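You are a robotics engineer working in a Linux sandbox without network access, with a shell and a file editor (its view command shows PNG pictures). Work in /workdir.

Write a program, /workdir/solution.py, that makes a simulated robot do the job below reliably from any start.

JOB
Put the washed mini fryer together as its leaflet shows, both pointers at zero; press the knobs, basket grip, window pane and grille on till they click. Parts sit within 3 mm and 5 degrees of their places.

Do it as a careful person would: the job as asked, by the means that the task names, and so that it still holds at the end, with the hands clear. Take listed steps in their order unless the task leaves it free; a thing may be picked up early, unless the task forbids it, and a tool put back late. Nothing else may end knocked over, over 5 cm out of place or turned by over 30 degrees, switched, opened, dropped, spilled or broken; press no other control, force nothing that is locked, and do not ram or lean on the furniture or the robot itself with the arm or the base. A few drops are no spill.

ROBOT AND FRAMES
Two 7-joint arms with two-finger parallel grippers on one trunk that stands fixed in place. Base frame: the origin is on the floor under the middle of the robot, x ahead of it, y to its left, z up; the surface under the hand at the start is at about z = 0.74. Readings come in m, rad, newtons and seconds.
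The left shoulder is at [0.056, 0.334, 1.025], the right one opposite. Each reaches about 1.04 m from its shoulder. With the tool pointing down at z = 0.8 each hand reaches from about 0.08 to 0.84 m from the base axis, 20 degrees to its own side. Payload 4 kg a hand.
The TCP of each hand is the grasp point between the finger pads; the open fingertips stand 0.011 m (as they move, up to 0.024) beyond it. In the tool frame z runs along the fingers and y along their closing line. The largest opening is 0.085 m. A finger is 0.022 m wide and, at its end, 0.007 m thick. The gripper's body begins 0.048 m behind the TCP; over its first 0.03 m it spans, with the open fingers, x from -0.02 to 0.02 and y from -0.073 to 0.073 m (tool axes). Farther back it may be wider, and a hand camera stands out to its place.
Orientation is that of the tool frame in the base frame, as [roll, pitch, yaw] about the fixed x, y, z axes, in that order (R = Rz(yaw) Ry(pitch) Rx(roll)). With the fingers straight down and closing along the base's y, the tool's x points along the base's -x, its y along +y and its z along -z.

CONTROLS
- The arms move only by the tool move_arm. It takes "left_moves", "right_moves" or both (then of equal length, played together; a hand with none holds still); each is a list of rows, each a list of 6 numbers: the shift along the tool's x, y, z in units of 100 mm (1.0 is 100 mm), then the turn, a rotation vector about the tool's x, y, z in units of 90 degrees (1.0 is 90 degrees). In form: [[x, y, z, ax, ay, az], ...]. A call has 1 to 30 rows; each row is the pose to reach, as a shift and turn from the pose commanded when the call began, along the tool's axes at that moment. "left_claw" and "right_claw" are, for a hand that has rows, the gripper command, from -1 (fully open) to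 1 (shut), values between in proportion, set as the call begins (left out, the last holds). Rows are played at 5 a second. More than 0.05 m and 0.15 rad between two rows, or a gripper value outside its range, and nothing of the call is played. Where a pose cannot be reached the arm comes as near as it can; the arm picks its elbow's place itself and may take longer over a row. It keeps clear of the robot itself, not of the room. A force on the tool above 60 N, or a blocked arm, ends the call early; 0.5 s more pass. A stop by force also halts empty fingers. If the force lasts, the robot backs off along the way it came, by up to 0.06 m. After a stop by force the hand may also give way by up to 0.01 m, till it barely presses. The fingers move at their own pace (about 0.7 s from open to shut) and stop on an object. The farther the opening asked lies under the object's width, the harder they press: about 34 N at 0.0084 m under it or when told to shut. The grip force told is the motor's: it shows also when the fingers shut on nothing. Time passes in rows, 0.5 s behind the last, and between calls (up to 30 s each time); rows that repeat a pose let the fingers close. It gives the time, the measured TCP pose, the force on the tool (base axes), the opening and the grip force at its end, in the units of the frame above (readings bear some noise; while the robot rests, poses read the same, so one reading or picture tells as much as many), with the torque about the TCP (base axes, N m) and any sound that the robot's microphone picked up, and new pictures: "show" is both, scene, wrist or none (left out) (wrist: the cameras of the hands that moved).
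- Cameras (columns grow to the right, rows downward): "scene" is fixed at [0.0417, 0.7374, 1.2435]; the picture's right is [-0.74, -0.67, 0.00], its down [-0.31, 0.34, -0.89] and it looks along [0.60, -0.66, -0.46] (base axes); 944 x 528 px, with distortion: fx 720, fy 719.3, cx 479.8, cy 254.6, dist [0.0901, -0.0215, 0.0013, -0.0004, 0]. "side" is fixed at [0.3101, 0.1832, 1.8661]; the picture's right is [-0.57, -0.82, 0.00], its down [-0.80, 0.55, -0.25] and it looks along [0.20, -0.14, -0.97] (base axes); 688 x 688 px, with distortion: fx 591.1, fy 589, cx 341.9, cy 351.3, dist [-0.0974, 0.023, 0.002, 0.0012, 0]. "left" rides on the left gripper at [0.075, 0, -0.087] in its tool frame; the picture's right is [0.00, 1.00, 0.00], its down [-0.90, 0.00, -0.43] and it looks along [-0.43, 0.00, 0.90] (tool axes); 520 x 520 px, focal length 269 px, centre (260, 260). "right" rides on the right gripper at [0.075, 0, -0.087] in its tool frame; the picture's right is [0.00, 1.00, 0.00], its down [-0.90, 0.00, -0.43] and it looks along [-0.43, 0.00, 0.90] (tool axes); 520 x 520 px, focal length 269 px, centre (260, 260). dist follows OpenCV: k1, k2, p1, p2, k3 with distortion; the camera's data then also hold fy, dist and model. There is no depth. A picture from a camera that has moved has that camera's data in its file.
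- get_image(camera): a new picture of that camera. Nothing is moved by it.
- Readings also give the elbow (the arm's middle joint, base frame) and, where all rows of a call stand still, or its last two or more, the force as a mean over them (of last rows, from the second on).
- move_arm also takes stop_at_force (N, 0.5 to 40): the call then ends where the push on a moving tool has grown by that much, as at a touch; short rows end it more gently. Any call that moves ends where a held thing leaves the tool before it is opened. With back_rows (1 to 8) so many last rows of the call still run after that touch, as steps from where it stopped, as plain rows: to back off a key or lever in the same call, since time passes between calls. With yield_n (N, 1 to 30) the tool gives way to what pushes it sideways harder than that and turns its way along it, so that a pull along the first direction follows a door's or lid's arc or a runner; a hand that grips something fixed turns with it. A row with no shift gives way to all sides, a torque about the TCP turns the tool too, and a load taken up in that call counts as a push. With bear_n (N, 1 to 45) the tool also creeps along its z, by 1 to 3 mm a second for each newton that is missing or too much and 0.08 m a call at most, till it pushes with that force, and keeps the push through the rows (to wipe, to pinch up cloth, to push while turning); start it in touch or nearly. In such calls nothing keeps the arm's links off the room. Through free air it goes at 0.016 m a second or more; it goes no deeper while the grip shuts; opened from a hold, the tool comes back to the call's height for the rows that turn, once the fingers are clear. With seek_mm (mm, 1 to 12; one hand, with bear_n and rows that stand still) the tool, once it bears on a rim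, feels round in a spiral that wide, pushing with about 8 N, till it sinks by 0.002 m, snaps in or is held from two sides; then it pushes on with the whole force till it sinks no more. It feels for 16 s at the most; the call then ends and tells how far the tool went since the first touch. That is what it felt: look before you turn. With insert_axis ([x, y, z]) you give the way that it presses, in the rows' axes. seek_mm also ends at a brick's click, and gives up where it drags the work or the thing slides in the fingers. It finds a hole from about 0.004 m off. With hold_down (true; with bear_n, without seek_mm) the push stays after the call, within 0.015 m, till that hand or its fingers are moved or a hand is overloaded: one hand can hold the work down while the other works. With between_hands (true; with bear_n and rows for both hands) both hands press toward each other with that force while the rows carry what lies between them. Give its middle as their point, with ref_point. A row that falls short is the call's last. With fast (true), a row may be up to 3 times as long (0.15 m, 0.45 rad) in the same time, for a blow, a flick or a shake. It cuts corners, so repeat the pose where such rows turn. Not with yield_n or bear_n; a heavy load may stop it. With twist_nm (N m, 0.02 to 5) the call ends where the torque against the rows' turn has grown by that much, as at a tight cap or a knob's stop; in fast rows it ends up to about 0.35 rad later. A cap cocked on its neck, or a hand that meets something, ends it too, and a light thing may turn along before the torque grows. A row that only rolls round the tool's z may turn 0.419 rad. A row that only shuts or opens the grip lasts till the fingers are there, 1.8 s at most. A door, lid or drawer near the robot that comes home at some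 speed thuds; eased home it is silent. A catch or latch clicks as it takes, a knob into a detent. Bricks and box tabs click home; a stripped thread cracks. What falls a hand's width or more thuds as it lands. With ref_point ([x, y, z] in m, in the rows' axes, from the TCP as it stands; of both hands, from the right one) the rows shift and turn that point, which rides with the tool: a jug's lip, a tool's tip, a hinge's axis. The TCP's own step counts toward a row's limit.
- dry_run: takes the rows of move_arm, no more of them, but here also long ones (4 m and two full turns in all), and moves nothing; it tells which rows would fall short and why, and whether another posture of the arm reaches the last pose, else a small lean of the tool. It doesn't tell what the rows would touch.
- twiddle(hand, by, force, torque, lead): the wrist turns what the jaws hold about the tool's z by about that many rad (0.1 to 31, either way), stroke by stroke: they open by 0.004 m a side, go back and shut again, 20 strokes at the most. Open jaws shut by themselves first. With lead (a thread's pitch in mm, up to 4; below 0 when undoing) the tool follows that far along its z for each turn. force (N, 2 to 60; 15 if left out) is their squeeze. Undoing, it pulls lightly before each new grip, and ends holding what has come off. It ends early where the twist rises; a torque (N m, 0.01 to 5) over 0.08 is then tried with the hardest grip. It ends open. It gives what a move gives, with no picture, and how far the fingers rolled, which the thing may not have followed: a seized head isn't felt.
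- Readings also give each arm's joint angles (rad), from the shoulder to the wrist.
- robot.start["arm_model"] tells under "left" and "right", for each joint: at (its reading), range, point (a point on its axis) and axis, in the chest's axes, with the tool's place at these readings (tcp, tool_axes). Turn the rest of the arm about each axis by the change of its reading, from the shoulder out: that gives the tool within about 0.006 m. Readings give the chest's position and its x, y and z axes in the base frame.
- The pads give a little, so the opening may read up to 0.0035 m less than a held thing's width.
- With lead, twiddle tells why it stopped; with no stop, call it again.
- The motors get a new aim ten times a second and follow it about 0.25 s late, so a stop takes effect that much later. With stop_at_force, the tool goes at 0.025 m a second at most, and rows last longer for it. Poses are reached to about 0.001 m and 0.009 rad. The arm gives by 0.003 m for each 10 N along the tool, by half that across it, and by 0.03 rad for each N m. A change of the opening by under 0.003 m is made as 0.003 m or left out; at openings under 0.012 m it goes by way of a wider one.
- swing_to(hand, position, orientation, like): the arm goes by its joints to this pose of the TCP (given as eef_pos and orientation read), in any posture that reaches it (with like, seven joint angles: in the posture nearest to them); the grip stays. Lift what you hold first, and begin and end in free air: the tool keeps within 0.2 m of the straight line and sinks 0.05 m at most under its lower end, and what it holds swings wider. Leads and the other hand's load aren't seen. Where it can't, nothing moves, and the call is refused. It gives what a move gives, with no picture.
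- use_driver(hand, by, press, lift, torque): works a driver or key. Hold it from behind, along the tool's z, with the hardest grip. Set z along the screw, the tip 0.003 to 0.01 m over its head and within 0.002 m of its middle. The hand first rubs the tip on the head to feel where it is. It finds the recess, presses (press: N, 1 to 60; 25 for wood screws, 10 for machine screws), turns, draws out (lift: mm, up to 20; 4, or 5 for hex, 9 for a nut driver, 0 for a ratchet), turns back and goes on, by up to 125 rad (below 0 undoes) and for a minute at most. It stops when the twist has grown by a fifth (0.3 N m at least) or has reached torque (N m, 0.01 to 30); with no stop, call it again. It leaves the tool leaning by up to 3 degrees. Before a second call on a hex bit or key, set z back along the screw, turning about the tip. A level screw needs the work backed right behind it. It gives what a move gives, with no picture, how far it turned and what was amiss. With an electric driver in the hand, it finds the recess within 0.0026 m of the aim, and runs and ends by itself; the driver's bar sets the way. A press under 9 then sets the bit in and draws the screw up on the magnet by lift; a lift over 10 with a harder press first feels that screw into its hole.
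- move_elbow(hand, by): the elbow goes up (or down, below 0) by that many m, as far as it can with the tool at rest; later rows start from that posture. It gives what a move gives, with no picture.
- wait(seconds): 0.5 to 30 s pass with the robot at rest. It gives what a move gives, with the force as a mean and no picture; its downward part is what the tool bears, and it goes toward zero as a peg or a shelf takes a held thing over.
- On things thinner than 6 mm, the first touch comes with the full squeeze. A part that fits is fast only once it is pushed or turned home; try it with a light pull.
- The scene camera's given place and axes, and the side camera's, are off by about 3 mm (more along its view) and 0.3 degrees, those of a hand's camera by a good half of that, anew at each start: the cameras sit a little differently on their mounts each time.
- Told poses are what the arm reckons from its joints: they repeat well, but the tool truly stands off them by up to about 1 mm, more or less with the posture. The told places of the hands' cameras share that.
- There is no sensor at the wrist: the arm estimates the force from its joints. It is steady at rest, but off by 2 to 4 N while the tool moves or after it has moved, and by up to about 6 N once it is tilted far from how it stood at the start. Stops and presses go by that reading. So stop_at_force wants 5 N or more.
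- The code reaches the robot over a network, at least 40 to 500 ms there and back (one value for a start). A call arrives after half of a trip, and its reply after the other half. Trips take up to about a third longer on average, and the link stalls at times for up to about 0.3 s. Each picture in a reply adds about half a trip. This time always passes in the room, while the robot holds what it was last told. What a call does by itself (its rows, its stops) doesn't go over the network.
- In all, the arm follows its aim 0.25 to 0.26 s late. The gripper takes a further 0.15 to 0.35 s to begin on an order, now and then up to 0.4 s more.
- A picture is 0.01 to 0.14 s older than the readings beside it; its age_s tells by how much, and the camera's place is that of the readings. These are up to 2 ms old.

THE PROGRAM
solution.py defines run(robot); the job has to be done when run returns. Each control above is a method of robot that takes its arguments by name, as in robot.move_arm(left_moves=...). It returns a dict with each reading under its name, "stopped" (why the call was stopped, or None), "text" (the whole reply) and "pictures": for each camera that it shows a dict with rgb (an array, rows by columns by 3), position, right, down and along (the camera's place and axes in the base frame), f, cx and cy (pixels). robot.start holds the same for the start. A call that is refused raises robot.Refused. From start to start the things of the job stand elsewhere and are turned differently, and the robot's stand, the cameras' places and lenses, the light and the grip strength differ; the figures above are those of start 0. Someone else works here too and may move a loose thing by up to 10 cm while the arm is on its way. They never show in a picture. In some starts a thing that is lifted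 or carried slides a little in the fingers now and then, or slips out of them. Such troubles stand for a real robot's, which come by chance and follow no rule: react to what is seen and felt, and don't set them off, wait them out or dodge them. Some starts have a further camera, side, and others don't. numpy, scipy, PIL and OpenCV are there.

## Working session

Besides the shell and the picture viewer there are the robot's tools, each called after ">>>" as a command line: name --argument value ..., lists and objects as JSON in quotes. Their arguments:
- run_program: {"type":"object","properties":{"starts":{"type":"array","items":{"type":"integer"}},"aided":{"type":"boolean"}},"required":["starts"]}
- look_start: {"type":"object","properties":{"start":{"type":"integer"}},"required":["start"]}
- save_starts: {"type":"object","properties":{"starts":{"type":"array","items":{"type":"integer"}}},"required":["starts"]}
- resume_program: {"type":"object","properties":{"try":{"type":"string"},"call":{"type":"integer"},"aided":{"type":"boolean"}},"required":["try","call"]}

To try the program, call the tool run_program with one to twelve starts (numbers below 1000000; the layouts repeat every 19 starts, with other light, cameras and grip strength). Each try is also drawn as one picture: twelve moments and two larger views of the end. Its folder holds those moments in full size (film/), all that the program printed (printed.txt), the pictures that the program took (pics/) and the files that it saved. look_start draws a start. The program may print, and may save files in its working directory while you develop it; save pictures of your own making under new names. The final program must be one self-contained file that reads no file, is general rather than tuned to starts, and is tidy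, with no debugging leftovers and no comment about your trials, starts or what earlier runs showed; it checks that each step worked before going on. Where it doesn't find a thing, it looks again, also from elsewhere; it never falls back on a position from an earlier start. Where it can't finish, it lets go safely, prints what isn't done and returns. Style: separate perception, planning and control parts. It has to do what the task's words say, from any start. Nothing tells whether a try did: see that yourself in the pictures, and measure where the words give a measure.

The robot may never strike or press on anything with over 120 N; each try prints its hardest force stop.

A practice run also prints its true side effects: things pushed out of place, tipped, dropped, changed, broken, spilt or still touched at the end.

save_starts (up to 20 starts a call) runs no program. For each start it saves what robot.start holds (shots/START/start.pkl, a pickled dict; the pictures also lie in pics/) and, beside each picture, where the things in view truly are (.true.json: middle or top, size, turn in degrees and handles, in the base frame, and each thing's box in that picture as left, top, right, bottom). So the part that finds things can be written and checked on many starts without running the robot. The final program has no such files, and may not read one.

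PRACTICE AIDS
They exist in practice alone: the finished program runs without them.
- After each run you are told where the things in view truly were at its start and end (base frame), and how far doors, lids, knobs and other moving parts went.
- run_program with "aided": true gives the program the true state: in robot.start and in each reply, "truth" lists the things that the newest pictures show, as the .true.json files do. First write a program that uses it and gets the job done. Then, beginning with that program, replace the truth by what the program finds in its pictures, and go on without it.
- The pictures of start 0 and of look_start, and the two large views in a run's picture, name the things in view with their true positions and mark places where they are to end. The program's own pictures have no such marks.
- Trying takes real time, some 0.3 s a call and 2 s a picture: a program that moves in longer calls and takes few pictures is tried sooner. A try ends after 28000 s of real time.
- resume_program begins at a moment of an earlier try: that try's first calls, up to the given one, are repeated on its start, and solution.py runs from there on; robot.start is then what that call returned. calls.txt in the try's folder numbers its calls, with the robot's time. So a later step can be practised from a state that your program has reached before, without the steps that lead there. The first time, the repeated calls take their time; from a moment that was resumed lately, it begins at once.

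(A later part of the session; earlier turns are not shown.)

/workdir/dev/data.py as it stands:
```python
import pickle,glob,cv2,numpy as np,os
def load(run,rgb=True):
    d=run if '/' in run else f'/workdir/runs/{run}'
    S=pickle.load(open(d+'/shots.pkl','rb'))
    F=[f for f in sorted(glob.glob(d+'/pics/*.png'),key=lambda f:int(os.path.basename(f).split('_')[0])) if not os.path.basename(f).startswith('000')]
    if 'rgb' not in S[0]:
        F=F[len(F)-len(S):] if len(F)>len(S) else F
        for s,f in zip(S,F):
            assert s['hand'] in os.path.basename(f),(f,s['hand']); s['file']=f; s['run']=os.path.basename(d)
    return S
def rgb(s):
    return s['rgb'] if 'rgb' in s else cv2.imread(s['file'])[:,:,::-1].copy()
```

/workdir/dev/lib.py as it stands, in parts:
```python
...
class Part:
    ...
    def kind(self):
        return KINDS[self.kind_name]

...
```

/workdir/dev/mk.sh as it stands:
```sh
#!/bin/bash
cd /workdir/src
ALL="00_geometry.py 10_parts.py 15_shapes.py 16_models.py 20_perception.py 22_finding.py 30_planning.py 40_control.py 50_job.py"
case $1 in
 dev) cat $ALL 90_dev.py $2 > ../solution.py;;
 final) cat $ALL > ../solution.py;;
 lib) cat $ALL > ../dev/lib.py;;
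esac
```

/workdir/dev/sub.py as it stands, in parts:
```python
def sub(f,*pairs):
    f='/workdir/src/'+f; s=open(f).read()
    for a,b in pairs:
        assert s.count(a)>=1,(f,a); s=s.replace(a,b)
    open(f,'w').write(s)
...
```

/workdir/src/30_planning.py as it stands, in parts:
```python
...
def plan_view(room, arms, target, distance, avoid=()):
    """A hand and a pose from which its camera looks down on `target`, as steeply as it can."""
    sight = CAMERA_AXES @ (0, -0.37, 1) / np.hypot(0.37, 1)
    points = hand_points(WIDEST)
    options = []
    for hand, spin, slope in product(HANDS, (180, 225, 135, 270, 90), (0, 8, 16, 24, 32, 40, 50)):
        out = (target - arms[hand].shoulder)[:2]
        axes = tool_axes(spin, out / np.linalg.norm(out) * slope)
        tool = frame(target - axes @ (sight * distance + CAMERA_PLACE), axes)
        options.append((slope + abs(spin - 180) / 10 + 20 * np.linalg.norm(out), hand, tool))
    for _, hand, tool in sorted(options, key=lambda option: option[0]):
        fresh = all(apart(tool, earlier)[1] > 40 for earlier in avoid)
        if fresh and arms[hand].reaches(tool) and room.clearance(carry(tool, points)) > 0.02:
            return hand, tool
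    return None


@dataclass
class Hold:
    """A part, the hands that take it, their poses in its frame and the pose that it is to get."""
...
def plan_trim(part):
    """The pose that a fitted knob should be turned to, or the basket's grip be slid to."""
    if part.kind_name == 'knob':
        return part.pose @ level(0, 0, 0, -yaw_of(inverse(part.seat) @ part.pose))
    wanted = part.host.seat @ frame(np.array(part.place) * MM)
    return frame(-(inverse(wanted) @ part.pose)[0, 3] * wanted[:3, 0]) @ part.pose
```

```bash
cd /workdir; sed -n 1,300p src/50_job.py
```

```text
# ======================================================================================
# The job: getting about and looking
# ======================================================================================

CRUISE = 0.97           # an empty hand crosses the table at least this high
OVERVIEW = 0.38
FRYER_TOP = 0.88
SURVEY = ((0.52, 0.25), (0.76, 0.26), (0.66, -0.05), (0.78, -0.33), (0.54, -0.32), (0.42, -0.05))


@dataclass
class Record:
    """How a part's seat and the table beside it looked before the part was handled."""
    part: Part
    seat: np.ndarray
    views: list             # (hand, picture)


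class Scout:
    """Moves the empty hands about and keeps track of where the things are."""

    def __init__(self, robot):
        self.driver = Driver(robot)
        self.arms = {hand: Arm(hand, robot.start) for hand in HANDS}
        self.mounts = {}
        self.parts = fryer_parts()
        self.things = self.parts + [Part('leaflet', 'leaflet')]
        self.record = None

    def go_along(self, hand, route, **options):
        """Follow a route; beside the wall, the elbow is brought back up as the hand's spin swings it out."""
        arm = self.arms[hand]
        legs = [[]]
        for tool in route:
            if legs[-1] and arm.elbow(tool)[1] < SIDE_WALL + 0.25 and apart(legs[-1][0], tool)[1] > 22:
                legs.append([])
            legs[-1].append(tool)
        for leg in legs:
            if not self.driver.move({hand: leg}, **options):
                return False
            if self.driver.elbow(hand)[1] < min(SIDE_WALL + 0.15, arm.elbow(leg[-1])[1] - 0.025):
                self.driver.call('move_elbow', hand=hand, by=0.05)
        return True

    def travel(self, hand, goal, gap=WIDEST, alone=True):
        """Take an empty hand to a pose; the end of the way into a tight place is gone by feel."""
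        if alone:
            self.park(HANDS[hand == 'left'])
        arm, start, room = self.arms[hand], self.driver.aims[hand], Room(self.things)
        far = np.linalg.norm((goal - start)[:2, 3]) > 0.15
        points = hand_points(max(gap, self.driver.gap(hand)))
        route = plan_route(room, [(arm, np.eye(4))], start, goal, points, lowest=CRUISE if far else 0.0)
        tight = room.clearance(carry(goal, points), table=False) < 0.015
        if not (self.go_along(hand, route[:-1] if tight else route, gap=gap)
                and (not tight or self.driver.move({hand: [goal]}, step=0.01, touch=15))):
            raise Setback(f'the {hand} arm was stopped on its way')

    def park(self, hand):
        arm = self.arms[hand]
        if apart(self.driver.aims[hand], arm.home)[0] > 0.02:
            self.travel(hand, arm.home, alone=False)
        if np.linalg.norm(self.driver.elbow(hand) - arm.elbow(arm.home)) > 0.09:
            self.driver.swing(hand, arm.home, arm.joints(arm.home))

    def rise(self, hands, height):
        paths = {}
        for hand in hands:
            top = raised(self.driver.aims[hand], height)
            paths[hand] = [frame(self.arms[hand].drawn_in(top)) @ top]
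        self.driver.move(paths)

    def prepare(self):
        """Bring the arms into their working posture and find out how the cameras sit on the hands."""
        for hand, arm in self.arms.items():
            self.driver.swing(hand, arm.home, arm.joints(arm.home))
        for hand, arm in self.arms.items():
            for spin in (0, 40, -40):
                if hand not in self.mounts:
                    self.driver.move({hand: [arm.home @ level(0, 0, 0, spin)]}, gap=WIDEST)
                    mount = calibrate_mount(self.driver.photograph(hand))
                    self.mounts.update({} if mount is None else {hand: mount})

    def look(self, hand):
        picture = Picture(self.driver.photograph(hand), self.mounts.get(hand, TOLD_MOUNT), self.driver.gap(hand))
        self.driver.aims[hand] = picture.tool
        return picture

    def look_at(self, target, distance, earlier=()):
        """A list with one picture of the target from a new side, or with none if there is no such view."""
        view = plan_view(Room(self.things), self.arms, np.array(target), distance, [picture.tool for picture in earlier])
        if view is None:
            return []
        self.travel(*view)
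        return [self.look(view[0])]

    def look_twice(self, target, distance):
        first = self.look_at(target, distance)
        return first + self.look_at(target, distance * 1.05, first)

    def survey(self):
        """Look over the whole table for the things, and again from other sides for those not found."""
        earlier = {spot: [] for spot in SURVEY}
        for _ in range(2):
            missing = [thing for kind in SHAPES for thing in self.things if thing.kind_name == kind and thing.pose is None]
            if missing:
                earlier = {spot: self.look_at((*spot, TABLE), OVERVIEW, earlier[spot]) for spot in SURVEY}
                for thing in missing:
                    sightings = search(thing, sum(earlier.values(), []), self.things, BENCH, [thing.kind.resting()], on_table(thing))
                    thing.pose = sightings[0].pose if sightings else None

    def inspect(self, part):
        """Measure a part from close by; whether it was where it was thought to be."""
        target, distance = close_up(part)
        pictures, found = [], None
        for zoom in (1.0, 1.2):
            pictures += self.look_at(target, zoom * distance, pictures)
            found = pictures and measure(part, pictures, self.things)
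            if found:
                part.pose, changed = found
                if not changed:
                    break
        if found and part.on_fryer:
            self.check_host(part, pictures[-1])
        return bool(found)

    def keep_record(self, part):
        self.record = Record(part, part.seat, [])
        for aside in (0.12, 0, -0.12):
            target = np.append(part.seat[:2, 3] + (0.02, aside), FRYER_TOP)
            if view := plan_view(Room(self.things), self.arms, target, 0.26):
                self.travel(*view)
                picture = self.look(view[0])
                if part.pose is not None:
                    picture.mask(part.pose, part.kind.corners.reshape(-1, 8, 3))
                self.record.views.append((view[0], picture))

    def find_fallen(self, part):
        """Look for a part where the pictures now differ from the record; whether it is there."""
        if self.record is None or self.record.part is not part or len(self.record.views) < 2:
            return False
        pictures = []
        for hand, earlier in self.record.views:
            self.travel(hand, earlier.tool)
            pictures.append(self.look(hand))
            pictures[-1].mask_unchanged(earlier, part.seat @ inverse(self.record.seat))
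        for place in islice(changed_places(part, pictures), 3):
            part.pose = part.seat
            if np.linalg.norm((place - part.middle)[:2]) < 0.015 and self.inspect(part) and part.is_seated():
                return True
            for sighting in how_it_fell(part, pictures, self.things, place):
                part.pose = sighting.pose
                if part.on_fryer or self.inspect(part):
                    return True
        part.pose = None
        return False

    def guesses_nearby(self, part):
        if part.last is not None:
            pictures = self.look_twice((*part.last[:2], TABLE + 0.03), OVERVIEW)
            yield from guess_poses(part, pictures, self.things, around(part.last, 0.25))

    def guesses_anywhere(self, part):
        pictures = [picture for spot in SURVEY for picture in self.look_twice((*spot, TABLE), OVERVIEW)]
        yield from search(part, pictures, self.things, BENCH, rests_of(part.kind, 90), on_table(part), 0.2)

    def find(self, part):
        """Look farther and farther afield for a lost part and check the likely places from close by."""
        checked, sightings = [], []

        def is_new(guess):
            return all(np.linalg.norm(carry(guess.pose, part.kind.middle) - place) > 0.025 for place in checked)

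        for guesses in (self.guesses_nearby, self.guesses_anywhere):
            for guess in islice(filter(is_new, guesses(part)), 5):
                part.pose = guess.pose
                checked.append(part.middle)
                pictures = self.look_twice(*close_up(part))
                sightings += how_it_lies(part, pictures, self.things, around(part.middle, 0.025), on_table(part))
                if sightings and merit(part, sightings[-1]) > 0.06:
                    return sightings[-1].pose
        return max(sightings, key=lambda sighting: merit(part, sighting)).pose if sightings else None

    def locate(self, part):
        if part.pose is None or not self.inspect(part):
            part.lose()
            if not self.find_fallen(part):
                part.pose = self.find(part)
        if part.pose is None:
            raise NotFound(f'the {part.name} is not to be seen')
        part.settle()

    def check_host(self, part, picture):
        """Measure what the part is fitted to once more, in the picture that shows the part."""
        host = part.host
        if share_in_view(host, picture, self.things) > GLIMPSE:
            sighting = follow(host, [picture], self.things, host.pose, (1.5, 1.5, 0.3, 0.1, 0.1, 0.7))
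            if sighting.support > 0.55:
                host.pose = sighting.pose
            elif sighting.support < 0.4:
                raise Setback(f'the {host.name} is not where it was')

    def locate_fryer(self):
        """Measure the fryer by the uppermost of its big parts; the others go along with that."""
        fitted = [part for part in self.parts if part.fitted]
        anchor = [part for part in fitted if part.kind_name in ('housing', 'pan', 'cover')][-1]
        before, loose = anchor.pose, [thing for thing in self.things if not thing.fitted]
        if not self.inspect_alone(anchor):
            pictures = self.look_at(before[:3, 3], OVERVIEW)
            found = search(anchor, pictures, loose, around(before[:3, 3], TILE), [anchor.kind.resting()], [before[2, 3] - TABLE])
            if not found:
                raise Setback('the fryer is not to be seen')
            anchor.pose = anchor.turned_like(found[0].pose, before)
        for part in fitted:
            if part is not anchor:
                part.pose = anchor.pose @ inverse(before) @ part.pose

    def inspect_alone(self, part):
        pictures = self.look_at(carry(part.pose, UP * part.kind.height), 0.28)
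        sighting = pictures and confirm(part, pictures, self.things, follow(part, pictures, self.things, part.pose), 0.08)
        if sighting:
            part.pose = sighting.pose
        return bool(sighting)


# ======================================================================================
# The job: handling
# ======================================================================================

TRIES = 16
CLICK_FORCE = 30.0
TOLERANCES = np.array([0.003, 5.0])
# Where the pan is tried in turn if it catches on the housing's rim:
NUDGES = ((0, 0), (0, -2.5), (0, 2.5), (2.5, 0), (-2.5, 0), (2, -2), (-2, 2), (2, 2), (-2, -2))


class Assembly(Scout):
    hold = None

    def lower(self, goals):
        """Go down slowly; how far above the goal a touch has ended it."""
        for _ in range(3):
            before = min(self.driver.pose(hand)[2, 3] for hand in goals)
            if self.driver.move({hand: [goal] for hand, goal in goals.items()}, step=0.004, touch=7):
                return 0.0
            if self.hold:
                self.check_grip()
            short = max(self.driver.pose(hand)[2, 3] - goal[2, 3] for hand, goal in goals.items())
            if short < 0.005 or before - min(self.driver.pose(hand)[2, 3] for hand in goals) < 0.001:
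                break
        return short

    def shift(self, tools):
        if not self.driver.move({hand: [tool] for hand, tool in tools.items()}):
            raise Setback('a hand was stopped')

    def aim(self, hold, hover):
        """Measure the part once more from above it; one on the fryer goes by what it lies on."""
        part = hold.part
        if part.on_fryer:
            before = part.host.pose
            self.check_host(part, self.look(hold.hands[0]))
            part.pose = part.host.pose @ inverse(before) @ part.pose
            return
        for _ in range(3):
            views = [[self.look(hand)] for hand in hold.hands]
            sightings = [confirm(part, view, self.things, follow(part, view, self.things, part.pose), 0.1 + 0.1 * part.upset)
                         for view in views]
            if not all(sightings):
                raise Setback(f'the {part.name} has moved')
            distance, angle = apart(part.pose, sightings[0].pose)
            part.pose = between(sightings[0].pose, sightings[-1].pose, 0.5)
            if distance < 0.003 and angle < 3:
                break
            self.shift(hold.above(hover))

    def take(self, hold):
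        part = hold.part
        part.shunned += (part.pose @ hold.tools[0],)
        tips = carry(part.pose @ hold.tools[0], finger_points(hold.grasp.opening))[:, 2].min()
        hover = part.corners[:, 2].max() - tips + 0.03
        for hand, tool in hold.above(hover).items():
            elbow_room = frame((0, 0.05 * self.arms[hand].side * (len(hold.hands) - 1), 0))
            self.travel(hand, elbow_room @ tool, hold.grasp.opening, alone=len(hold.hands) == 1)
        if len(hold.hands) == 2:
            self.shift(hold.above(hover))
        self.aim(hold, hover)
        self.shift(hold.above(hover - 0.02))
        if self.lower(hold.above(0)) > (0.002 if hold.grasp.seats else 0.003):
            raise Setback(f'the fingers met something above the {part.name}')
        self.driver.grip(hold.hands, 0)
        self.hold, hold.origin = hold, part.pose
        self.check_grip()
        part.shunned = part.shunned[:-1]

    def check_grip(self):
        hold = self.hold
        hold.part.pose = self.driver.pose(hold.hands[0]) @ inverse(hold.tools[0])
        if any(abs(self.driver.gap(hand) - hold.grasp.width) > 0.004 for hand in hold.hands):
            raise Setback(f'the {hold.part.name} is not in the fingers')
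```

```bash
cd /workdir; sed -n 301,600p src/50_job.py; cat src/90_dev.py
```

```text
    def check_hold(self):
        """Look whether the part has slid in the fingers; the picture is returned."""
        hold = self.hold
        self.check_grip()
        picture = self.look(hold.hands[0])
        hold.part.pose = picture.tool @ inverse(hold.tools[0])
        if len(hold.hands) == 1:
            sighting = gauge(hold.part, picture)
            distance, angle = apart(sighting.pose, hold.part.pose)
            if sighting.support < 0.3:
                raise Setback(f'the {hold.part.name} sits askew in the fingers')
            if sighting.support > 0.55 and (distance > 0.0015 or angle > 2):
                hold.part.pose, hold.tools = sighting.pose, (inverse(sighting.pose) @ picture.tool,)
        return picture

    def convey(self, pose, via=(), sag=0.0):
        """Carry the held part to this pose."""
        hold = self.hold
        hold.lifted = True
        self.rise(hold.hands, 0.025)
        self.check_grip()
        into_tool = inverse(hold.tools[0])
        carriers = [(self.arms[hand], into_tool @ tool) for hand, tool in zip(hold.hands, hold.tools)]
        points = np.vstack([carry(into_tool, np.vstack([hold.part.kind.corners, hold.part.kind.underside - UP * sag]))]
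                           + [carry(offset, hand_points(hold.grasp.width)) for _, offset in carriers])
        room = Room([thing for thing in self.things if thing is not hold.part])
        route = plan_route(room, carriers, self.driver.aims[hold.hands[0]], pose @ hold.tools[0], points,
                           [station @ hold.tools[0] for station in via])
        if len(hold.hands) == 1:
            arrived = self.go_along(hold.hands[0], route, step=0.03)
        else:
            arrived = self.driver.move({hand: [tool @ offset for tool in route]
                                        for hand, (_, offset) in zip(hold.hands, carriers)}, step=0.03)
        self.check_grip()
        if not arrived:
            raise Setback(f'the {hold.part.name} was stopped on its way')

    def release(self):
        hold, self.hold = self.hold, None
        spare = max(0.006, 0.4 * (hold.grasp.opening - hold.grasp.width))
        self.driver.grip(hold.hands, hold.grasp.width + spare)
        if hold.part.upset:
            self.driver.move({hand: [self.driver.aims[hand] @ frame((0, 0, -0.06))] for hand in hold.hands})
        self.rise(hold.hands, 0.055)

    def set_down(self, pose):
        hold = self.hold
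        part = hold.part
        if part.kind.sag and len(hold.hands) == 1:
            pose = self.lay_down(roomiest(self.things, part, pose))
        else:
            self.convey(raised(pose, 0.03))
            self.lower(hold.at(raised(pose, -0.002)))
        self.check_grip()
        self.release()
        part.pose = pose
        if part.upset and not part.steady:
            part.lose()

    def lay_down(self, pose):
        """Set down a part that hangs from one hand: onto its far edge, then drawing the near one down and back."""
        hold = self.hold
        sag = hold.part.kind.sag * MM
        back = unit(((pose @ hold.tools[0])[:3, 3] - carry(pose, hold.part.kind.middle)) * (1, 1, 0))
        pose = frame(-0.02 * back) @ pose
        self.convey(raised(pose, 0.03 + sag), sag=sag)
        height = self.lower(hold.at(pose))
        pose = frame(0.9 * height * back) @ pose
        self.driver.move({hand: [tool] for hand, tool in hold.at(raised(pose, 0.003)).items()}, step=0.008)
        return pose

    def is_down(self, seat):
        self.check_grip()
        return self.hold.part.pose[2, 3] - seat[2, 3] <= self.hold.part.kind.slack * MM

    def insert(self):
        hold = self.hold
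        part, hand = hold.part, hold.hands[0]
        entry = part.kind.entry * MM
        aside = level(*np.array(part.kind.peek) * MM, entry + 0.012)
        self.convey(hold.goal @ aside, plan_approach(part, hold.goal @ aside))
        self.driver.snapped = False
        for nudge in NUDGES if len(hold.hands) == 2 else NUDGES[:1] * 3:
            picture = self.check_hold()
            picture.mask(part.pose, part.kind.corners.reshape(-1, 8, 3))
            self.check_host(part, picture)
            seat = frame(np.append(nudge, 0) * MM) @ part.nearest_seat()
            self.driver.move({hand: [hold.at(raised(seat, entry + height))[hand] for height in (0.012, 0.004)] for hand in hold.hands})
            self.lower(hold.at(raised(seat, -0.003)))
            if len(hold.hands) == 1 and not self.is_down(seat):
                self.check_hold()
                for seek in (None, 3):
                    if not self.is_down(seat):
                        self.driver.bear(hand, 8, seek=seek)
            if self.is_down(seat):
                break
            self.shift(hold.at(raised(seat, entry + 0.016)))
            self.shift(hold.at(seat @ aside))
        else:
            raise Setback(f'the {part.name} does not go in')
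        if part.kind.press:
            self.push_home(part, hand)
        self.release()
        part.pose = seat

    def push_home(self, part, hand):
        if not self.driver.snapped:
            for force in (0.75 * CLICK_FORCE, CLICK_FORCE):
                if not self.driver.snapped:
                    self.driver.bear(hand, force)
            self.driver.bear(hand, 5)
        part.clicked = self.driver.snapped

    def press(self, part):
        """Press a part that lies on its seat with the fingertips."""
        plan = plan_press(self.things, self.arms, part)
        if plan is None:
            raise Setback(f'the {part.name} cannot be pressed')
        hand, gap, tool = plan
        self.travel(hand, raised(tool, 0.02), gap)
        self.driver.snapped = False
        self.lower({hand: raised(tool, -0.003)})
        self.push_home(part, hand)
        self.rise([hand], 0.04)

    def rake(self, part):
        plan = plan_rake(self.things, self.arms, part)
        if plan is None:
            raise Setback(f'the {part.name} is out of reach')
        hand, gap, start, end = plan
        self.travel(hand, raised(start, 0.03), gap)
        if self.lower({hand: start}) < 0.003:
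            self.driver.move({hand: [end, between(end, start, 0.1)]}, step=0.012)
            part.pose = frame(0.85 * (end - start)[:3, 3]) @ part.pose
        self.rise([hand], 0.04)

    def drag(self, part):
        racked = part.kind.perch and not part.upset and not part.steady and not part.on_fryer
        plan = None if racked else plan_drag(self.things, self.arms, part)
        if plan is None:
            raise NotFound(f'there is no way to the {part.name}')
        hand, tool, pull = plan
        self.travel(hand, raised(tool, np.ptp(part.corners[:, 2]) + 0.02), 0)
        self.lower({hand: tool})
        self.driver.bear(hand, 6, pull=pull)
        self.rise([hand], 0.04)
        part.pose = frame(pull) @ part.pose

    def bring(self, part):
        """Take the part to its seat or, if no grasp allows that, to a better place."""
        plan = self.things, self.arms, part
        part.clicked = False
        if not part.upset and (hold := plan_hold(*plan, part.pose, part.seats(), seating=True)):
            self.take(hold)
            self.insert()
        elif hold := (part.kind.flat and part.on_fryer and plan_turn(*plan)) or plan_regrasp(*plan) or plan_righting(*plan):
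            self.take(hold)
            self.set_down(hold.goal)
        elif part.upset or not plan_rake(*plan):
            self.drag(part)
        else:
            self.rake(part)

    def put_back(self):
        """Lay what is still in the fingers back where it was taken from."""
        hold = self.hold
        kept = {hand: tool for hand, tool in zip(hold.hands, hold.tools) if self.driver.gap(hand) > 0.002}
        if not hold.lifted:
            self.release()
        elif not kept:
            self.hold = None
        else:
            lost = [hand for hand in hold.hands if hand not in kept]
            hold.hands, hold.tools = zip(*kept.items())
            hold.grasp = replace(hold.grasp, width=self.driver.gap(hold.hands[0]))
            for hand in lost:
                self.rise([hand], 0.03)
                self.park(hand)
            self.set_down(hold.origin)

    def recover(self, part):
        """Put down what is still held, lift the hands clear and make sure of the fryer."""
        for _ in range(4):
            try:
                if self.hold:
                    self.put_back()
                if not part.fitted:
                    part.lose()
                for hand in HANDS:
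                    if self.driver.pose(hand)[2, 3] < CRUISE:
                        self.rise([hand], 0.04)
                if self.parts[0].pose is not None:
                    self.locate_fryer()
                return
            except Setback as setback:
                print(setback)

    def get_ready(self, housing):
        self.prepare()
        self.survey()
        self.locate(housing)
        for part in self.parts:
            if part.pose is None:
                part.pose = self.find(part)
        return True

    def fit(self, part):
        """Take the next step with a part; whether it is now fitted."""
        if self.record is None or self.record.part is not part:
            self.keep_record(part)
        self.locate(part)
        if not part.is_seated():
            self.bring(part)
        elif part.kind.press and not part.clicked:
            self.press(part)
        else:
            part.pose, part.fitted = part.turned_like(part.pose, part.seat), True
        return part.fitted

    def trim(self, part):
        """Turn a knob back to zero, or slide the basket back by its grip, if it is off; whether it ends in its place."""
        for allowed in (0.5, 0.7, 0.9):
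            if not self.inspect(part):
                raise NotFound(f'the {part.name} is not to be seen')
            goal = plan_trim(part)
            if np.all(np.less(apart(part.pose, goal), allowed * TOLERANCES)):
                return True
            hold = plan_hold(self.things, self.arms, part, part.pose, [part.pose], seating=True)
            if hold is None:
                raise NotFound(f'there is no way to the {part.name}')
            correction = inverse(part.pose) @ goal
            self.take(hold)
            self.shift(hold.at(part.pose @ correction))
            self.check_grip()
            self.release()
        raise NotFound(f'the {part.name} does not stay in its place')

    def check_fryer(self, _):
        self.locate_fryer()
        return True

    def park_hands(self, _):
        for hand in HANDS:
            self.park(hand)
        return True

    def persist(self, step, part):
        """Repeat a step until it tells that it is done; whether it did."""
        tries = 0
        while tries < TRIES:
            try:
                if step(part):
                    return True
                tries += 1
            except Setback as setback:
                print(f'{setback}; trying again')
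                tries += setback.weight
                self.recover(part)
        return False

    def run(self):
        housing, *loose = self.parts
        handles = [part for part in loose if part.kind_name in ('knob', 'grip')]
        steps = [('finding the parts', self.get_ready, housing), *((f'fitting the {part.name}', self.fit, part) for part in loose),
                 ('checking the fryer', self.check_fryer, housing), *((f'checking the {part.name}', self.trim, part) for part in handles)]
        while steps and self.persist(*steps[0][1:]):
            steps.pop(0)
        self.persist(self.park_hands, housing)
        print('Not done: ' + ', '.join(step[0] for step in steps) if steps else 'The fryer is put together.')


def run(robot):
    Assembly(robot).run()

# ---------------- development overlay ----------------
import pickle, sys, traceback, time
TRUE_NAMES={'housing':'mini fryer housing','pan':'enamel oil pan','heater':'heating unit','knob':'pointer knob','basket':'small mesh basket','grip':'basket grip','cover':'mini fryer cover','pane':'window pane','pale pad':'grease filter pad','dark pad':'charcoal filter pad','grille':'vent grille','leaflet':'mini fryer leaflet'}
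LOG=open('log.txt','w'); SHOTS=[]; CTX=[]; ASM=[]; T0=time.time(); HOOKS=[]
def say(*a): print(*a,file=LOG,flush=True)
def P3(M): return 'None' if M is None else '(%.4f %.4f %.4f y%.1f t%.1f)'%(*M[:3,3],yaw_of(M),tilt_of(M))
def stack():
    f=sys._getframe(2); n=[]
    while f:
        if f.f_code.co_name not in('call','move','<listcomp>','<dictcomp>','<module>','run','wrap','photograph','look','_call','_photo','inner','go_along') and 'solution' in f.f_code.co_filename: n.append(f.f_code.co_name)
        f=f.f_back
    return '<'.join(n[:3])
_c=Driver.call
def _call(s,control,**kw):
    st=_c(s,control,**kw); L=s.readings; s.n=getattr(s,'n',0)+1
    hs=[h for h in HANDS if h+'_moves' in kw or kw.get('hand')==h]
    say(s.n,'%.0f'%L['time_s'],stack(),{k:v for k,v in kw.items() if k in('stop_at_force','bear_n','seek_mm')} or '',*['%s %s n%d F%s g%.1f/%.0f E%.2f/%.2f'%(h[0],np.round(L[h+'_eef_pos'],4).tolist(),len(kw.get(h+'_moves',[])),L[h+'_contact_force'],L[h+'_finger_gap']*1e3,L[h+'_grip_force'],L[h+'_elbow'][1],np.linalg.norm(L[h+'_elbow']-ASM[0].arms[h].elbow(s.pose(h)))) for h in hs],'STOP '+st.replace('the force on the tool changed by as much as was asked','touch').replace('stopped in row','').replace('; the commanded pose is now the measured one','')[:200] if st else '','HEARD '+str(L['heard']) if L.get('heard') else '')
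    return st
Driver.call=_call
def _photo(s,hand):
    r=s.robot.get_image(camera=hand); s.n=getattr(s,'n',0)+1; raw=dict(r['pictures'][hand]); raw['truth']=r.get('truth') or []; raw['n']=s.n
    A=ASM[0]; cur=CTX[-1] if CTX else None
    SHOTS.append(dict({k:v for k,v in raw.items() if k!='rgb'},hand=hand,gap=s.gap(hand),why=stack(),part=cur,tool=s.pose(hand),aim=s.aims[hand],poses={p.name:(None if p.pose is None else p.pose.copy(),p.fitted) for p in A.things},hold=A.hold and (A.hold.part.name,A.hold.hands,A.hold.tools)))
    t=[(x['centre'],x['yaw']+90,x['tilt']) for x in raw['truth'] if cur and x['name']==TRUE_NAMES[next(p for p in A.things if p.name==cur).kind_name]]
    say(s.n,'PIC',hand[0],stack(),*(['true',*t] if t else []))
    return raw
Driver.photograph=_photo
def spy(owner,name,text,before=False):
    f=owner[name] if isinstance(owner,dict) else getattr(owner,name)
    def inner(*a,**k):
        if before: say(text(*a))
        r=f(*a,**k)
        if not before: say(text(r,*a))
        return r
    owner.__setitem__(name,inner) if isinstance(owner,dict) else setattr(owner,name,inner)
G=globals()
def _fit(s,step,part): CTX.append(part.name); return '===== %s cpu %.0f wall %.0f'%(part.name,time.process_time(),time.time()-T0)
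spy(Assembly,'persist',_fit,True)
spy(Assembly,'take',lambda s,h:'  TAKE %s spin %.0f lean %s w %.0f %s -> %s'%(h.hands,*(lambda a:(a[0],np.round(a[1])))(spin_and_lean(h.part.pose@h.tools[0])),h.grasp.width*1e3,P3(h.part.pose),P3(h.goal)),True)
spy(G,'search',lambda r,p,pics,T,area,rests,hs,*a:'  SEARCH %s r%d h%d cpu%.0f %s'%(p.name,len(rests),len(hs),time.process_time(),' '.join('%.2f%s'%(x.support,P3(x.pose)) for x in r[:3])))
spy(Scout,'find',lambda r,s,p:'  NOTE found %s %s'%(p.name,P3(r)))
spy(Scout,'find_fallen',lambda r,s,p:'  NOTE fallen %s %s cpu%.0f'%(p.name,P3(p.pose),time.process_time()))
spy(G,'how_it_fell',lambda r,p,pics,T,place:'  FELL %s %s'%(place.round(3),[(round(x.support,2),round(x.seen,2),P3(x.pose)) for x in r]))
spy(G,'plan_trim',lambda r,p:'  TRIM %s %.4f %.1f'%(p.name,*apart(r,p.pose)))
spy(G,'plan_righting',lambda r,*a:'  NOTE righting %s cpu%.0f'%(r and (r.hands,P3(r.goal)),time.process_time()))
spy(G,'measure',lambda r,p,*a:'  MEASURE %s %s %s'%(p.name,P3(r[0] if r else None),'CHANGED' if r and r[1] else ''))
spy(G,'gauge',lambda r,p,*a:'  GAUGE %.2f d%s a%.1f %s'%(r.support,np.round((r.pose-p.pose)[:3,3]*1e3,1),apart(r.pose,p.pose)[1],'NOTE slid' if r.support>.55 and (apart(r.pose,p.pose)[0]>.0025 or apart(r.pose,p.pose)[1]>2) else ''))
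_follow=follow
def follow(part,pictures,things,guess,*a):
    r=_follow(part,pictures,things,guess,*a); who=sys._getframe(1).f_code.co_name
    if who not in('search',): say('    follow',who,part.name,'%.2f seen %.2f'%(r.support,r.seen),np.round((r.pose-guess)[:3,3]*1e3,1),'a%.1f'%apart(r.pose,guess)[1])
    return r
spy(Part,'is_seated',lambda r,p:'  SEATED %s %s a%.1f'%(r,np.round((inverse(p.nearest_seat())@p.pose)[:3,3]*1e3,1),apart(p.nearest_seat(),p.pose)[1]))
_init=Setback.__init__
def init(s,msg): say('  SETBACK',msg); _init(s,msg)
Setback.__init__=init
def run(robot):
    A=Assembly(robot); ASM.append(A)
    try:
        if HOOKS: HOOKS[0](A)
        else: A.run()
    except Exception: say(traceback.format_exc()); print(traceback.format_exc()[-150:])
    finally: pickle.dump(SHOTS,open('shots.pkl','wb')); pickle.dump(A.mounts,open('mounts.pkl','wb')); say('END cpu %.0f wall %.0f'%(time.process_time(),time.time()-T0))
```

```bash
cd /workdir; cat dev/sub.py; cat dev/w7.py; cat dev/u11.py
```

```text
def sub(f,*pairs):
    f='/workdir/src/'+f; s=open(f).read()
    for a,b in pairs:
        assert s.count(a)>=1,(f,a); s=s.replace(a,b)
    open(f,'w').write(s)
def cut(f,a,b,new):
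    f='/workdir/src/'+f; s=open(f).read(); i=s.index(a); j=s.index(b,i) if b else len(s)
    open(f,'w').write(s[:i]+new+s[j:])
import pickle,time,sys
from lib import *
from data import load
start=pickle.load(open('/workdir/shots/0/start.pkl','rb')); arms={h:Arm(h,start) for h in HANDS}
s=[s for s in load('022_start75') if s['n']==245][0]
T=fryer_parts()+[Part('leaflet','leaflet')]
for t in T: t.pose,t.fitted=s['poses'][t.name]
N={t.name:t for t in T}; cov=N['cover'].pose
def P3(M): return '(%.4f %.4f %.4f y%.1f t%.1f)'%(*M[:3,3],yaw_of(M),tilt_of(M))
def rel(x,y,z,yaw=0,rx=0,ry=0): return cov@frame(np.array([x,y,z])*MM,turn((0,0,yaw))@turn((rx,ry,0)))
def test(name,pose,tag):
    p=N[name]; old=p.pose; p.pose=pose; t=time.time(); plan=T,arms,p
    how='seat'; h=None if p.upset else plan_hold(*plan,p.pose,p.seats(),seating=True)
    if not h: how='turn'; h=plan_turn(*plan)
    if not h: how='regrasp'; h=plan_regrasp(*plan)
    if not h: how='right'; h=plan_righting(*plan)
    if h:
        tool=inverse(cov)@pose@h.tools[0]; tips=carry(tool,finger_points(h.grasp.width)); sp,le=spin_and_lean(pose@h.tools[0])
        print(tag,how,h.hands,'w%.0f/%.0f'%(h.grasp.width*1e3,h.grasp.opening*1e3),'spin %.0f'%sp,le.round(),'tips',(tips[::3].mean(0)*1e3).round(1),'low %.1f'%(tips[:,2].min()*1e3),P3(h.goal),'%.1fs'%(time.time()-t))
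    else: print(tag,'NONE %.1fs'%(time.time()-t))
    p.pose=old
g='grease filter pad'
test(g,rel(38,28,36.2,1),'69 on rim'); test(g,rel(45.8,0,30.3,-2.4,0,24),'75 lean'); test(g,rel(57,0,30.3,2,0,-24),'lean far')
test(g,rel(51.5,10,29.8,0,11.5,0),'end up'); test(g,rel(51.5,32,34,0,17,0),'end up 32'); test(g,rel(54,55,33,3,-20,0),'off the end'); test(g,rel(56,3,36.2,8),'on rim yaw'); test(g,rel(75,0,36.2,3),'on far rim')
test(g,rel(30,0,36.2,3),'near handle'); test(g,rel(84,0,30,0,0,35),'far slope'); test(g,rel(20,0,31,0,0,-50),'near slope'); test(g,rel(56,3,36.2,60),'across')
N[g].pose=rel(51.5,0,22); N[g].fitted=True; g='charcoal filter pad'
test(g,rel(47,0,32.6,1,0,11),'dark lean'); test(g,rel(51.5,8,33,0,5.6,0),'dark end'); test(g,rel(51.5,30,36,0,8,0),'dark end30')
N[g].pose=rel(51.5,0,29); N[g].fitted=True; g='grille'
test(g,rel(55,0,32,1,0,9),'grille askew'); test(g,rel(52,12,33,1,-5,0),'grille y'); test(g,rel(50,50,33,1,-18,0),'grille off')
from s3 import *
build(('00_geometry','10_parts','15_shapes','16_models','20_perception','22_finding','30_planning'))
import vis; globals().update({k:v for k,v in vars(vis).items() if not k.startswith('__')})
from s3 import things_of
old={}; exec(''.join(open(f'/workdir/src_v3/{f}.py').read() for f in('00_geometry','10_parts','30_planning')),old)
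start=pickle.load(open(sorted(glob.glob('/workdir/shots/*/start.pkl'))[0],'rb'))
A={h:Arm(h,start) for h in HANDS}; AO={h:old['Arm'](h,start) for h in HANDS}
def mk(G,s):
    T=G['fryer_parts']()+[G['Part']('leaflet','leaflet')]
    for t in T: t.pose,t.fitted=s['poses'][t.name]
    return T,[t for t in T if t.name==s['part']][0]
def choice(G,arms,s):
    T,p=mk(G,s); h=G['plan_hold'](T,arms,p,p.pose,p.seats(),True); tag='seat'
    if not h: h=G['plan_regrasp'](T,arms,p); tag='regrasp'
    if not h:
        r=G['plan_rake'](T,arms,p); return 'rake',r and (r[0],np.round(spin_and_lean(r[2])[1]).tolist())
    a=spin_and_lean(p.pose@h.tools[0]); return tag,h.hands,round(a[0]),np.round(a[1]).tolist()
n=0
for run in [os.path.basename(d) for d in sorted(glob.glob('/workdir/runs/01[2469]*')+glob.glob('/workdir/runs/020*5[2347]'))]:
    S=load(run); done=set()
    if len(S[0]['poses'])<13: continue
    for s in S:
        if s['part'] and s['part'] not in done and s['part']!='housing' and s['why'].startswith('look_at<inspect') and s['poses'][s['part']][0] is not None:
            done.add(s['part']); a,b=choice(old,AO,s),choice(globals(),A,s); n+=1
            if a!=b or b[1] is None: print(run[-2:],s['part'],s['poses'][s['part']][0][:2,3].round(2),a,b)
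print(n)
```

```bash
cd /workdir/dev; python - <<'E'
from sub import *
sub('50_job.py',("""        part.clicked = False
        if not part.upset and (hold :=""","""        part.clicked = False
        awry = part.upset or part.kind.sunken and part.on_fryer
        if not awry and (hold :="""))
sub('30_planning.py',("    return None\n\n\n\ndef plan_trim","    return None\n\n\ndef plan_trim"),("* wanted[:3, 0]) @ part.pose\n","* wanted[:3, 0]) @ part.pose\n\n"))
E
cd /workdir; tail -5 src/30_planning.py | cat -A | cut -c1-60; head -3 src/40_control.py | cat -A | cut -c1-40; bash dev/mk.sh lib; cd dev; timeout 500 python u11.py 2>&1 | tail -30
```

```text
    if part.kind_name == 'knob':$
        return part.pose @ level(0, 0, 0, -yaw_of(inverse(pa
    wanted = part.host.seat @ frame(np.array(part.place) * M
    return frame(-(inverse(wanted) @ part.pose)[0, 3] * want
$
$
# ======================================
# Control$
20 temperature knob [0.75 0.09] ('rake', None) ('rake', None)
22 grille [ 0.81 -0.37] ('rake', None) ('rake', None)
54 grille [ 0.91 -0.36] ('rake', ('right', [33.0, 13.0])) ('rake', ('right', [34.0, 8.0]))
57 charcoal filter pad [0.81 0.33] ('rake', ('left', [14.0, -5.0])) ('regrasp', ('left',), -108, [7.0, 3.0])
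107
```

```bash
cd /workdir; bash dev/mk.sh dev ../dev/h_top.py; python -c "import ast;ast.parse(open('solution.py').read())"
```

```text
(no output)
```

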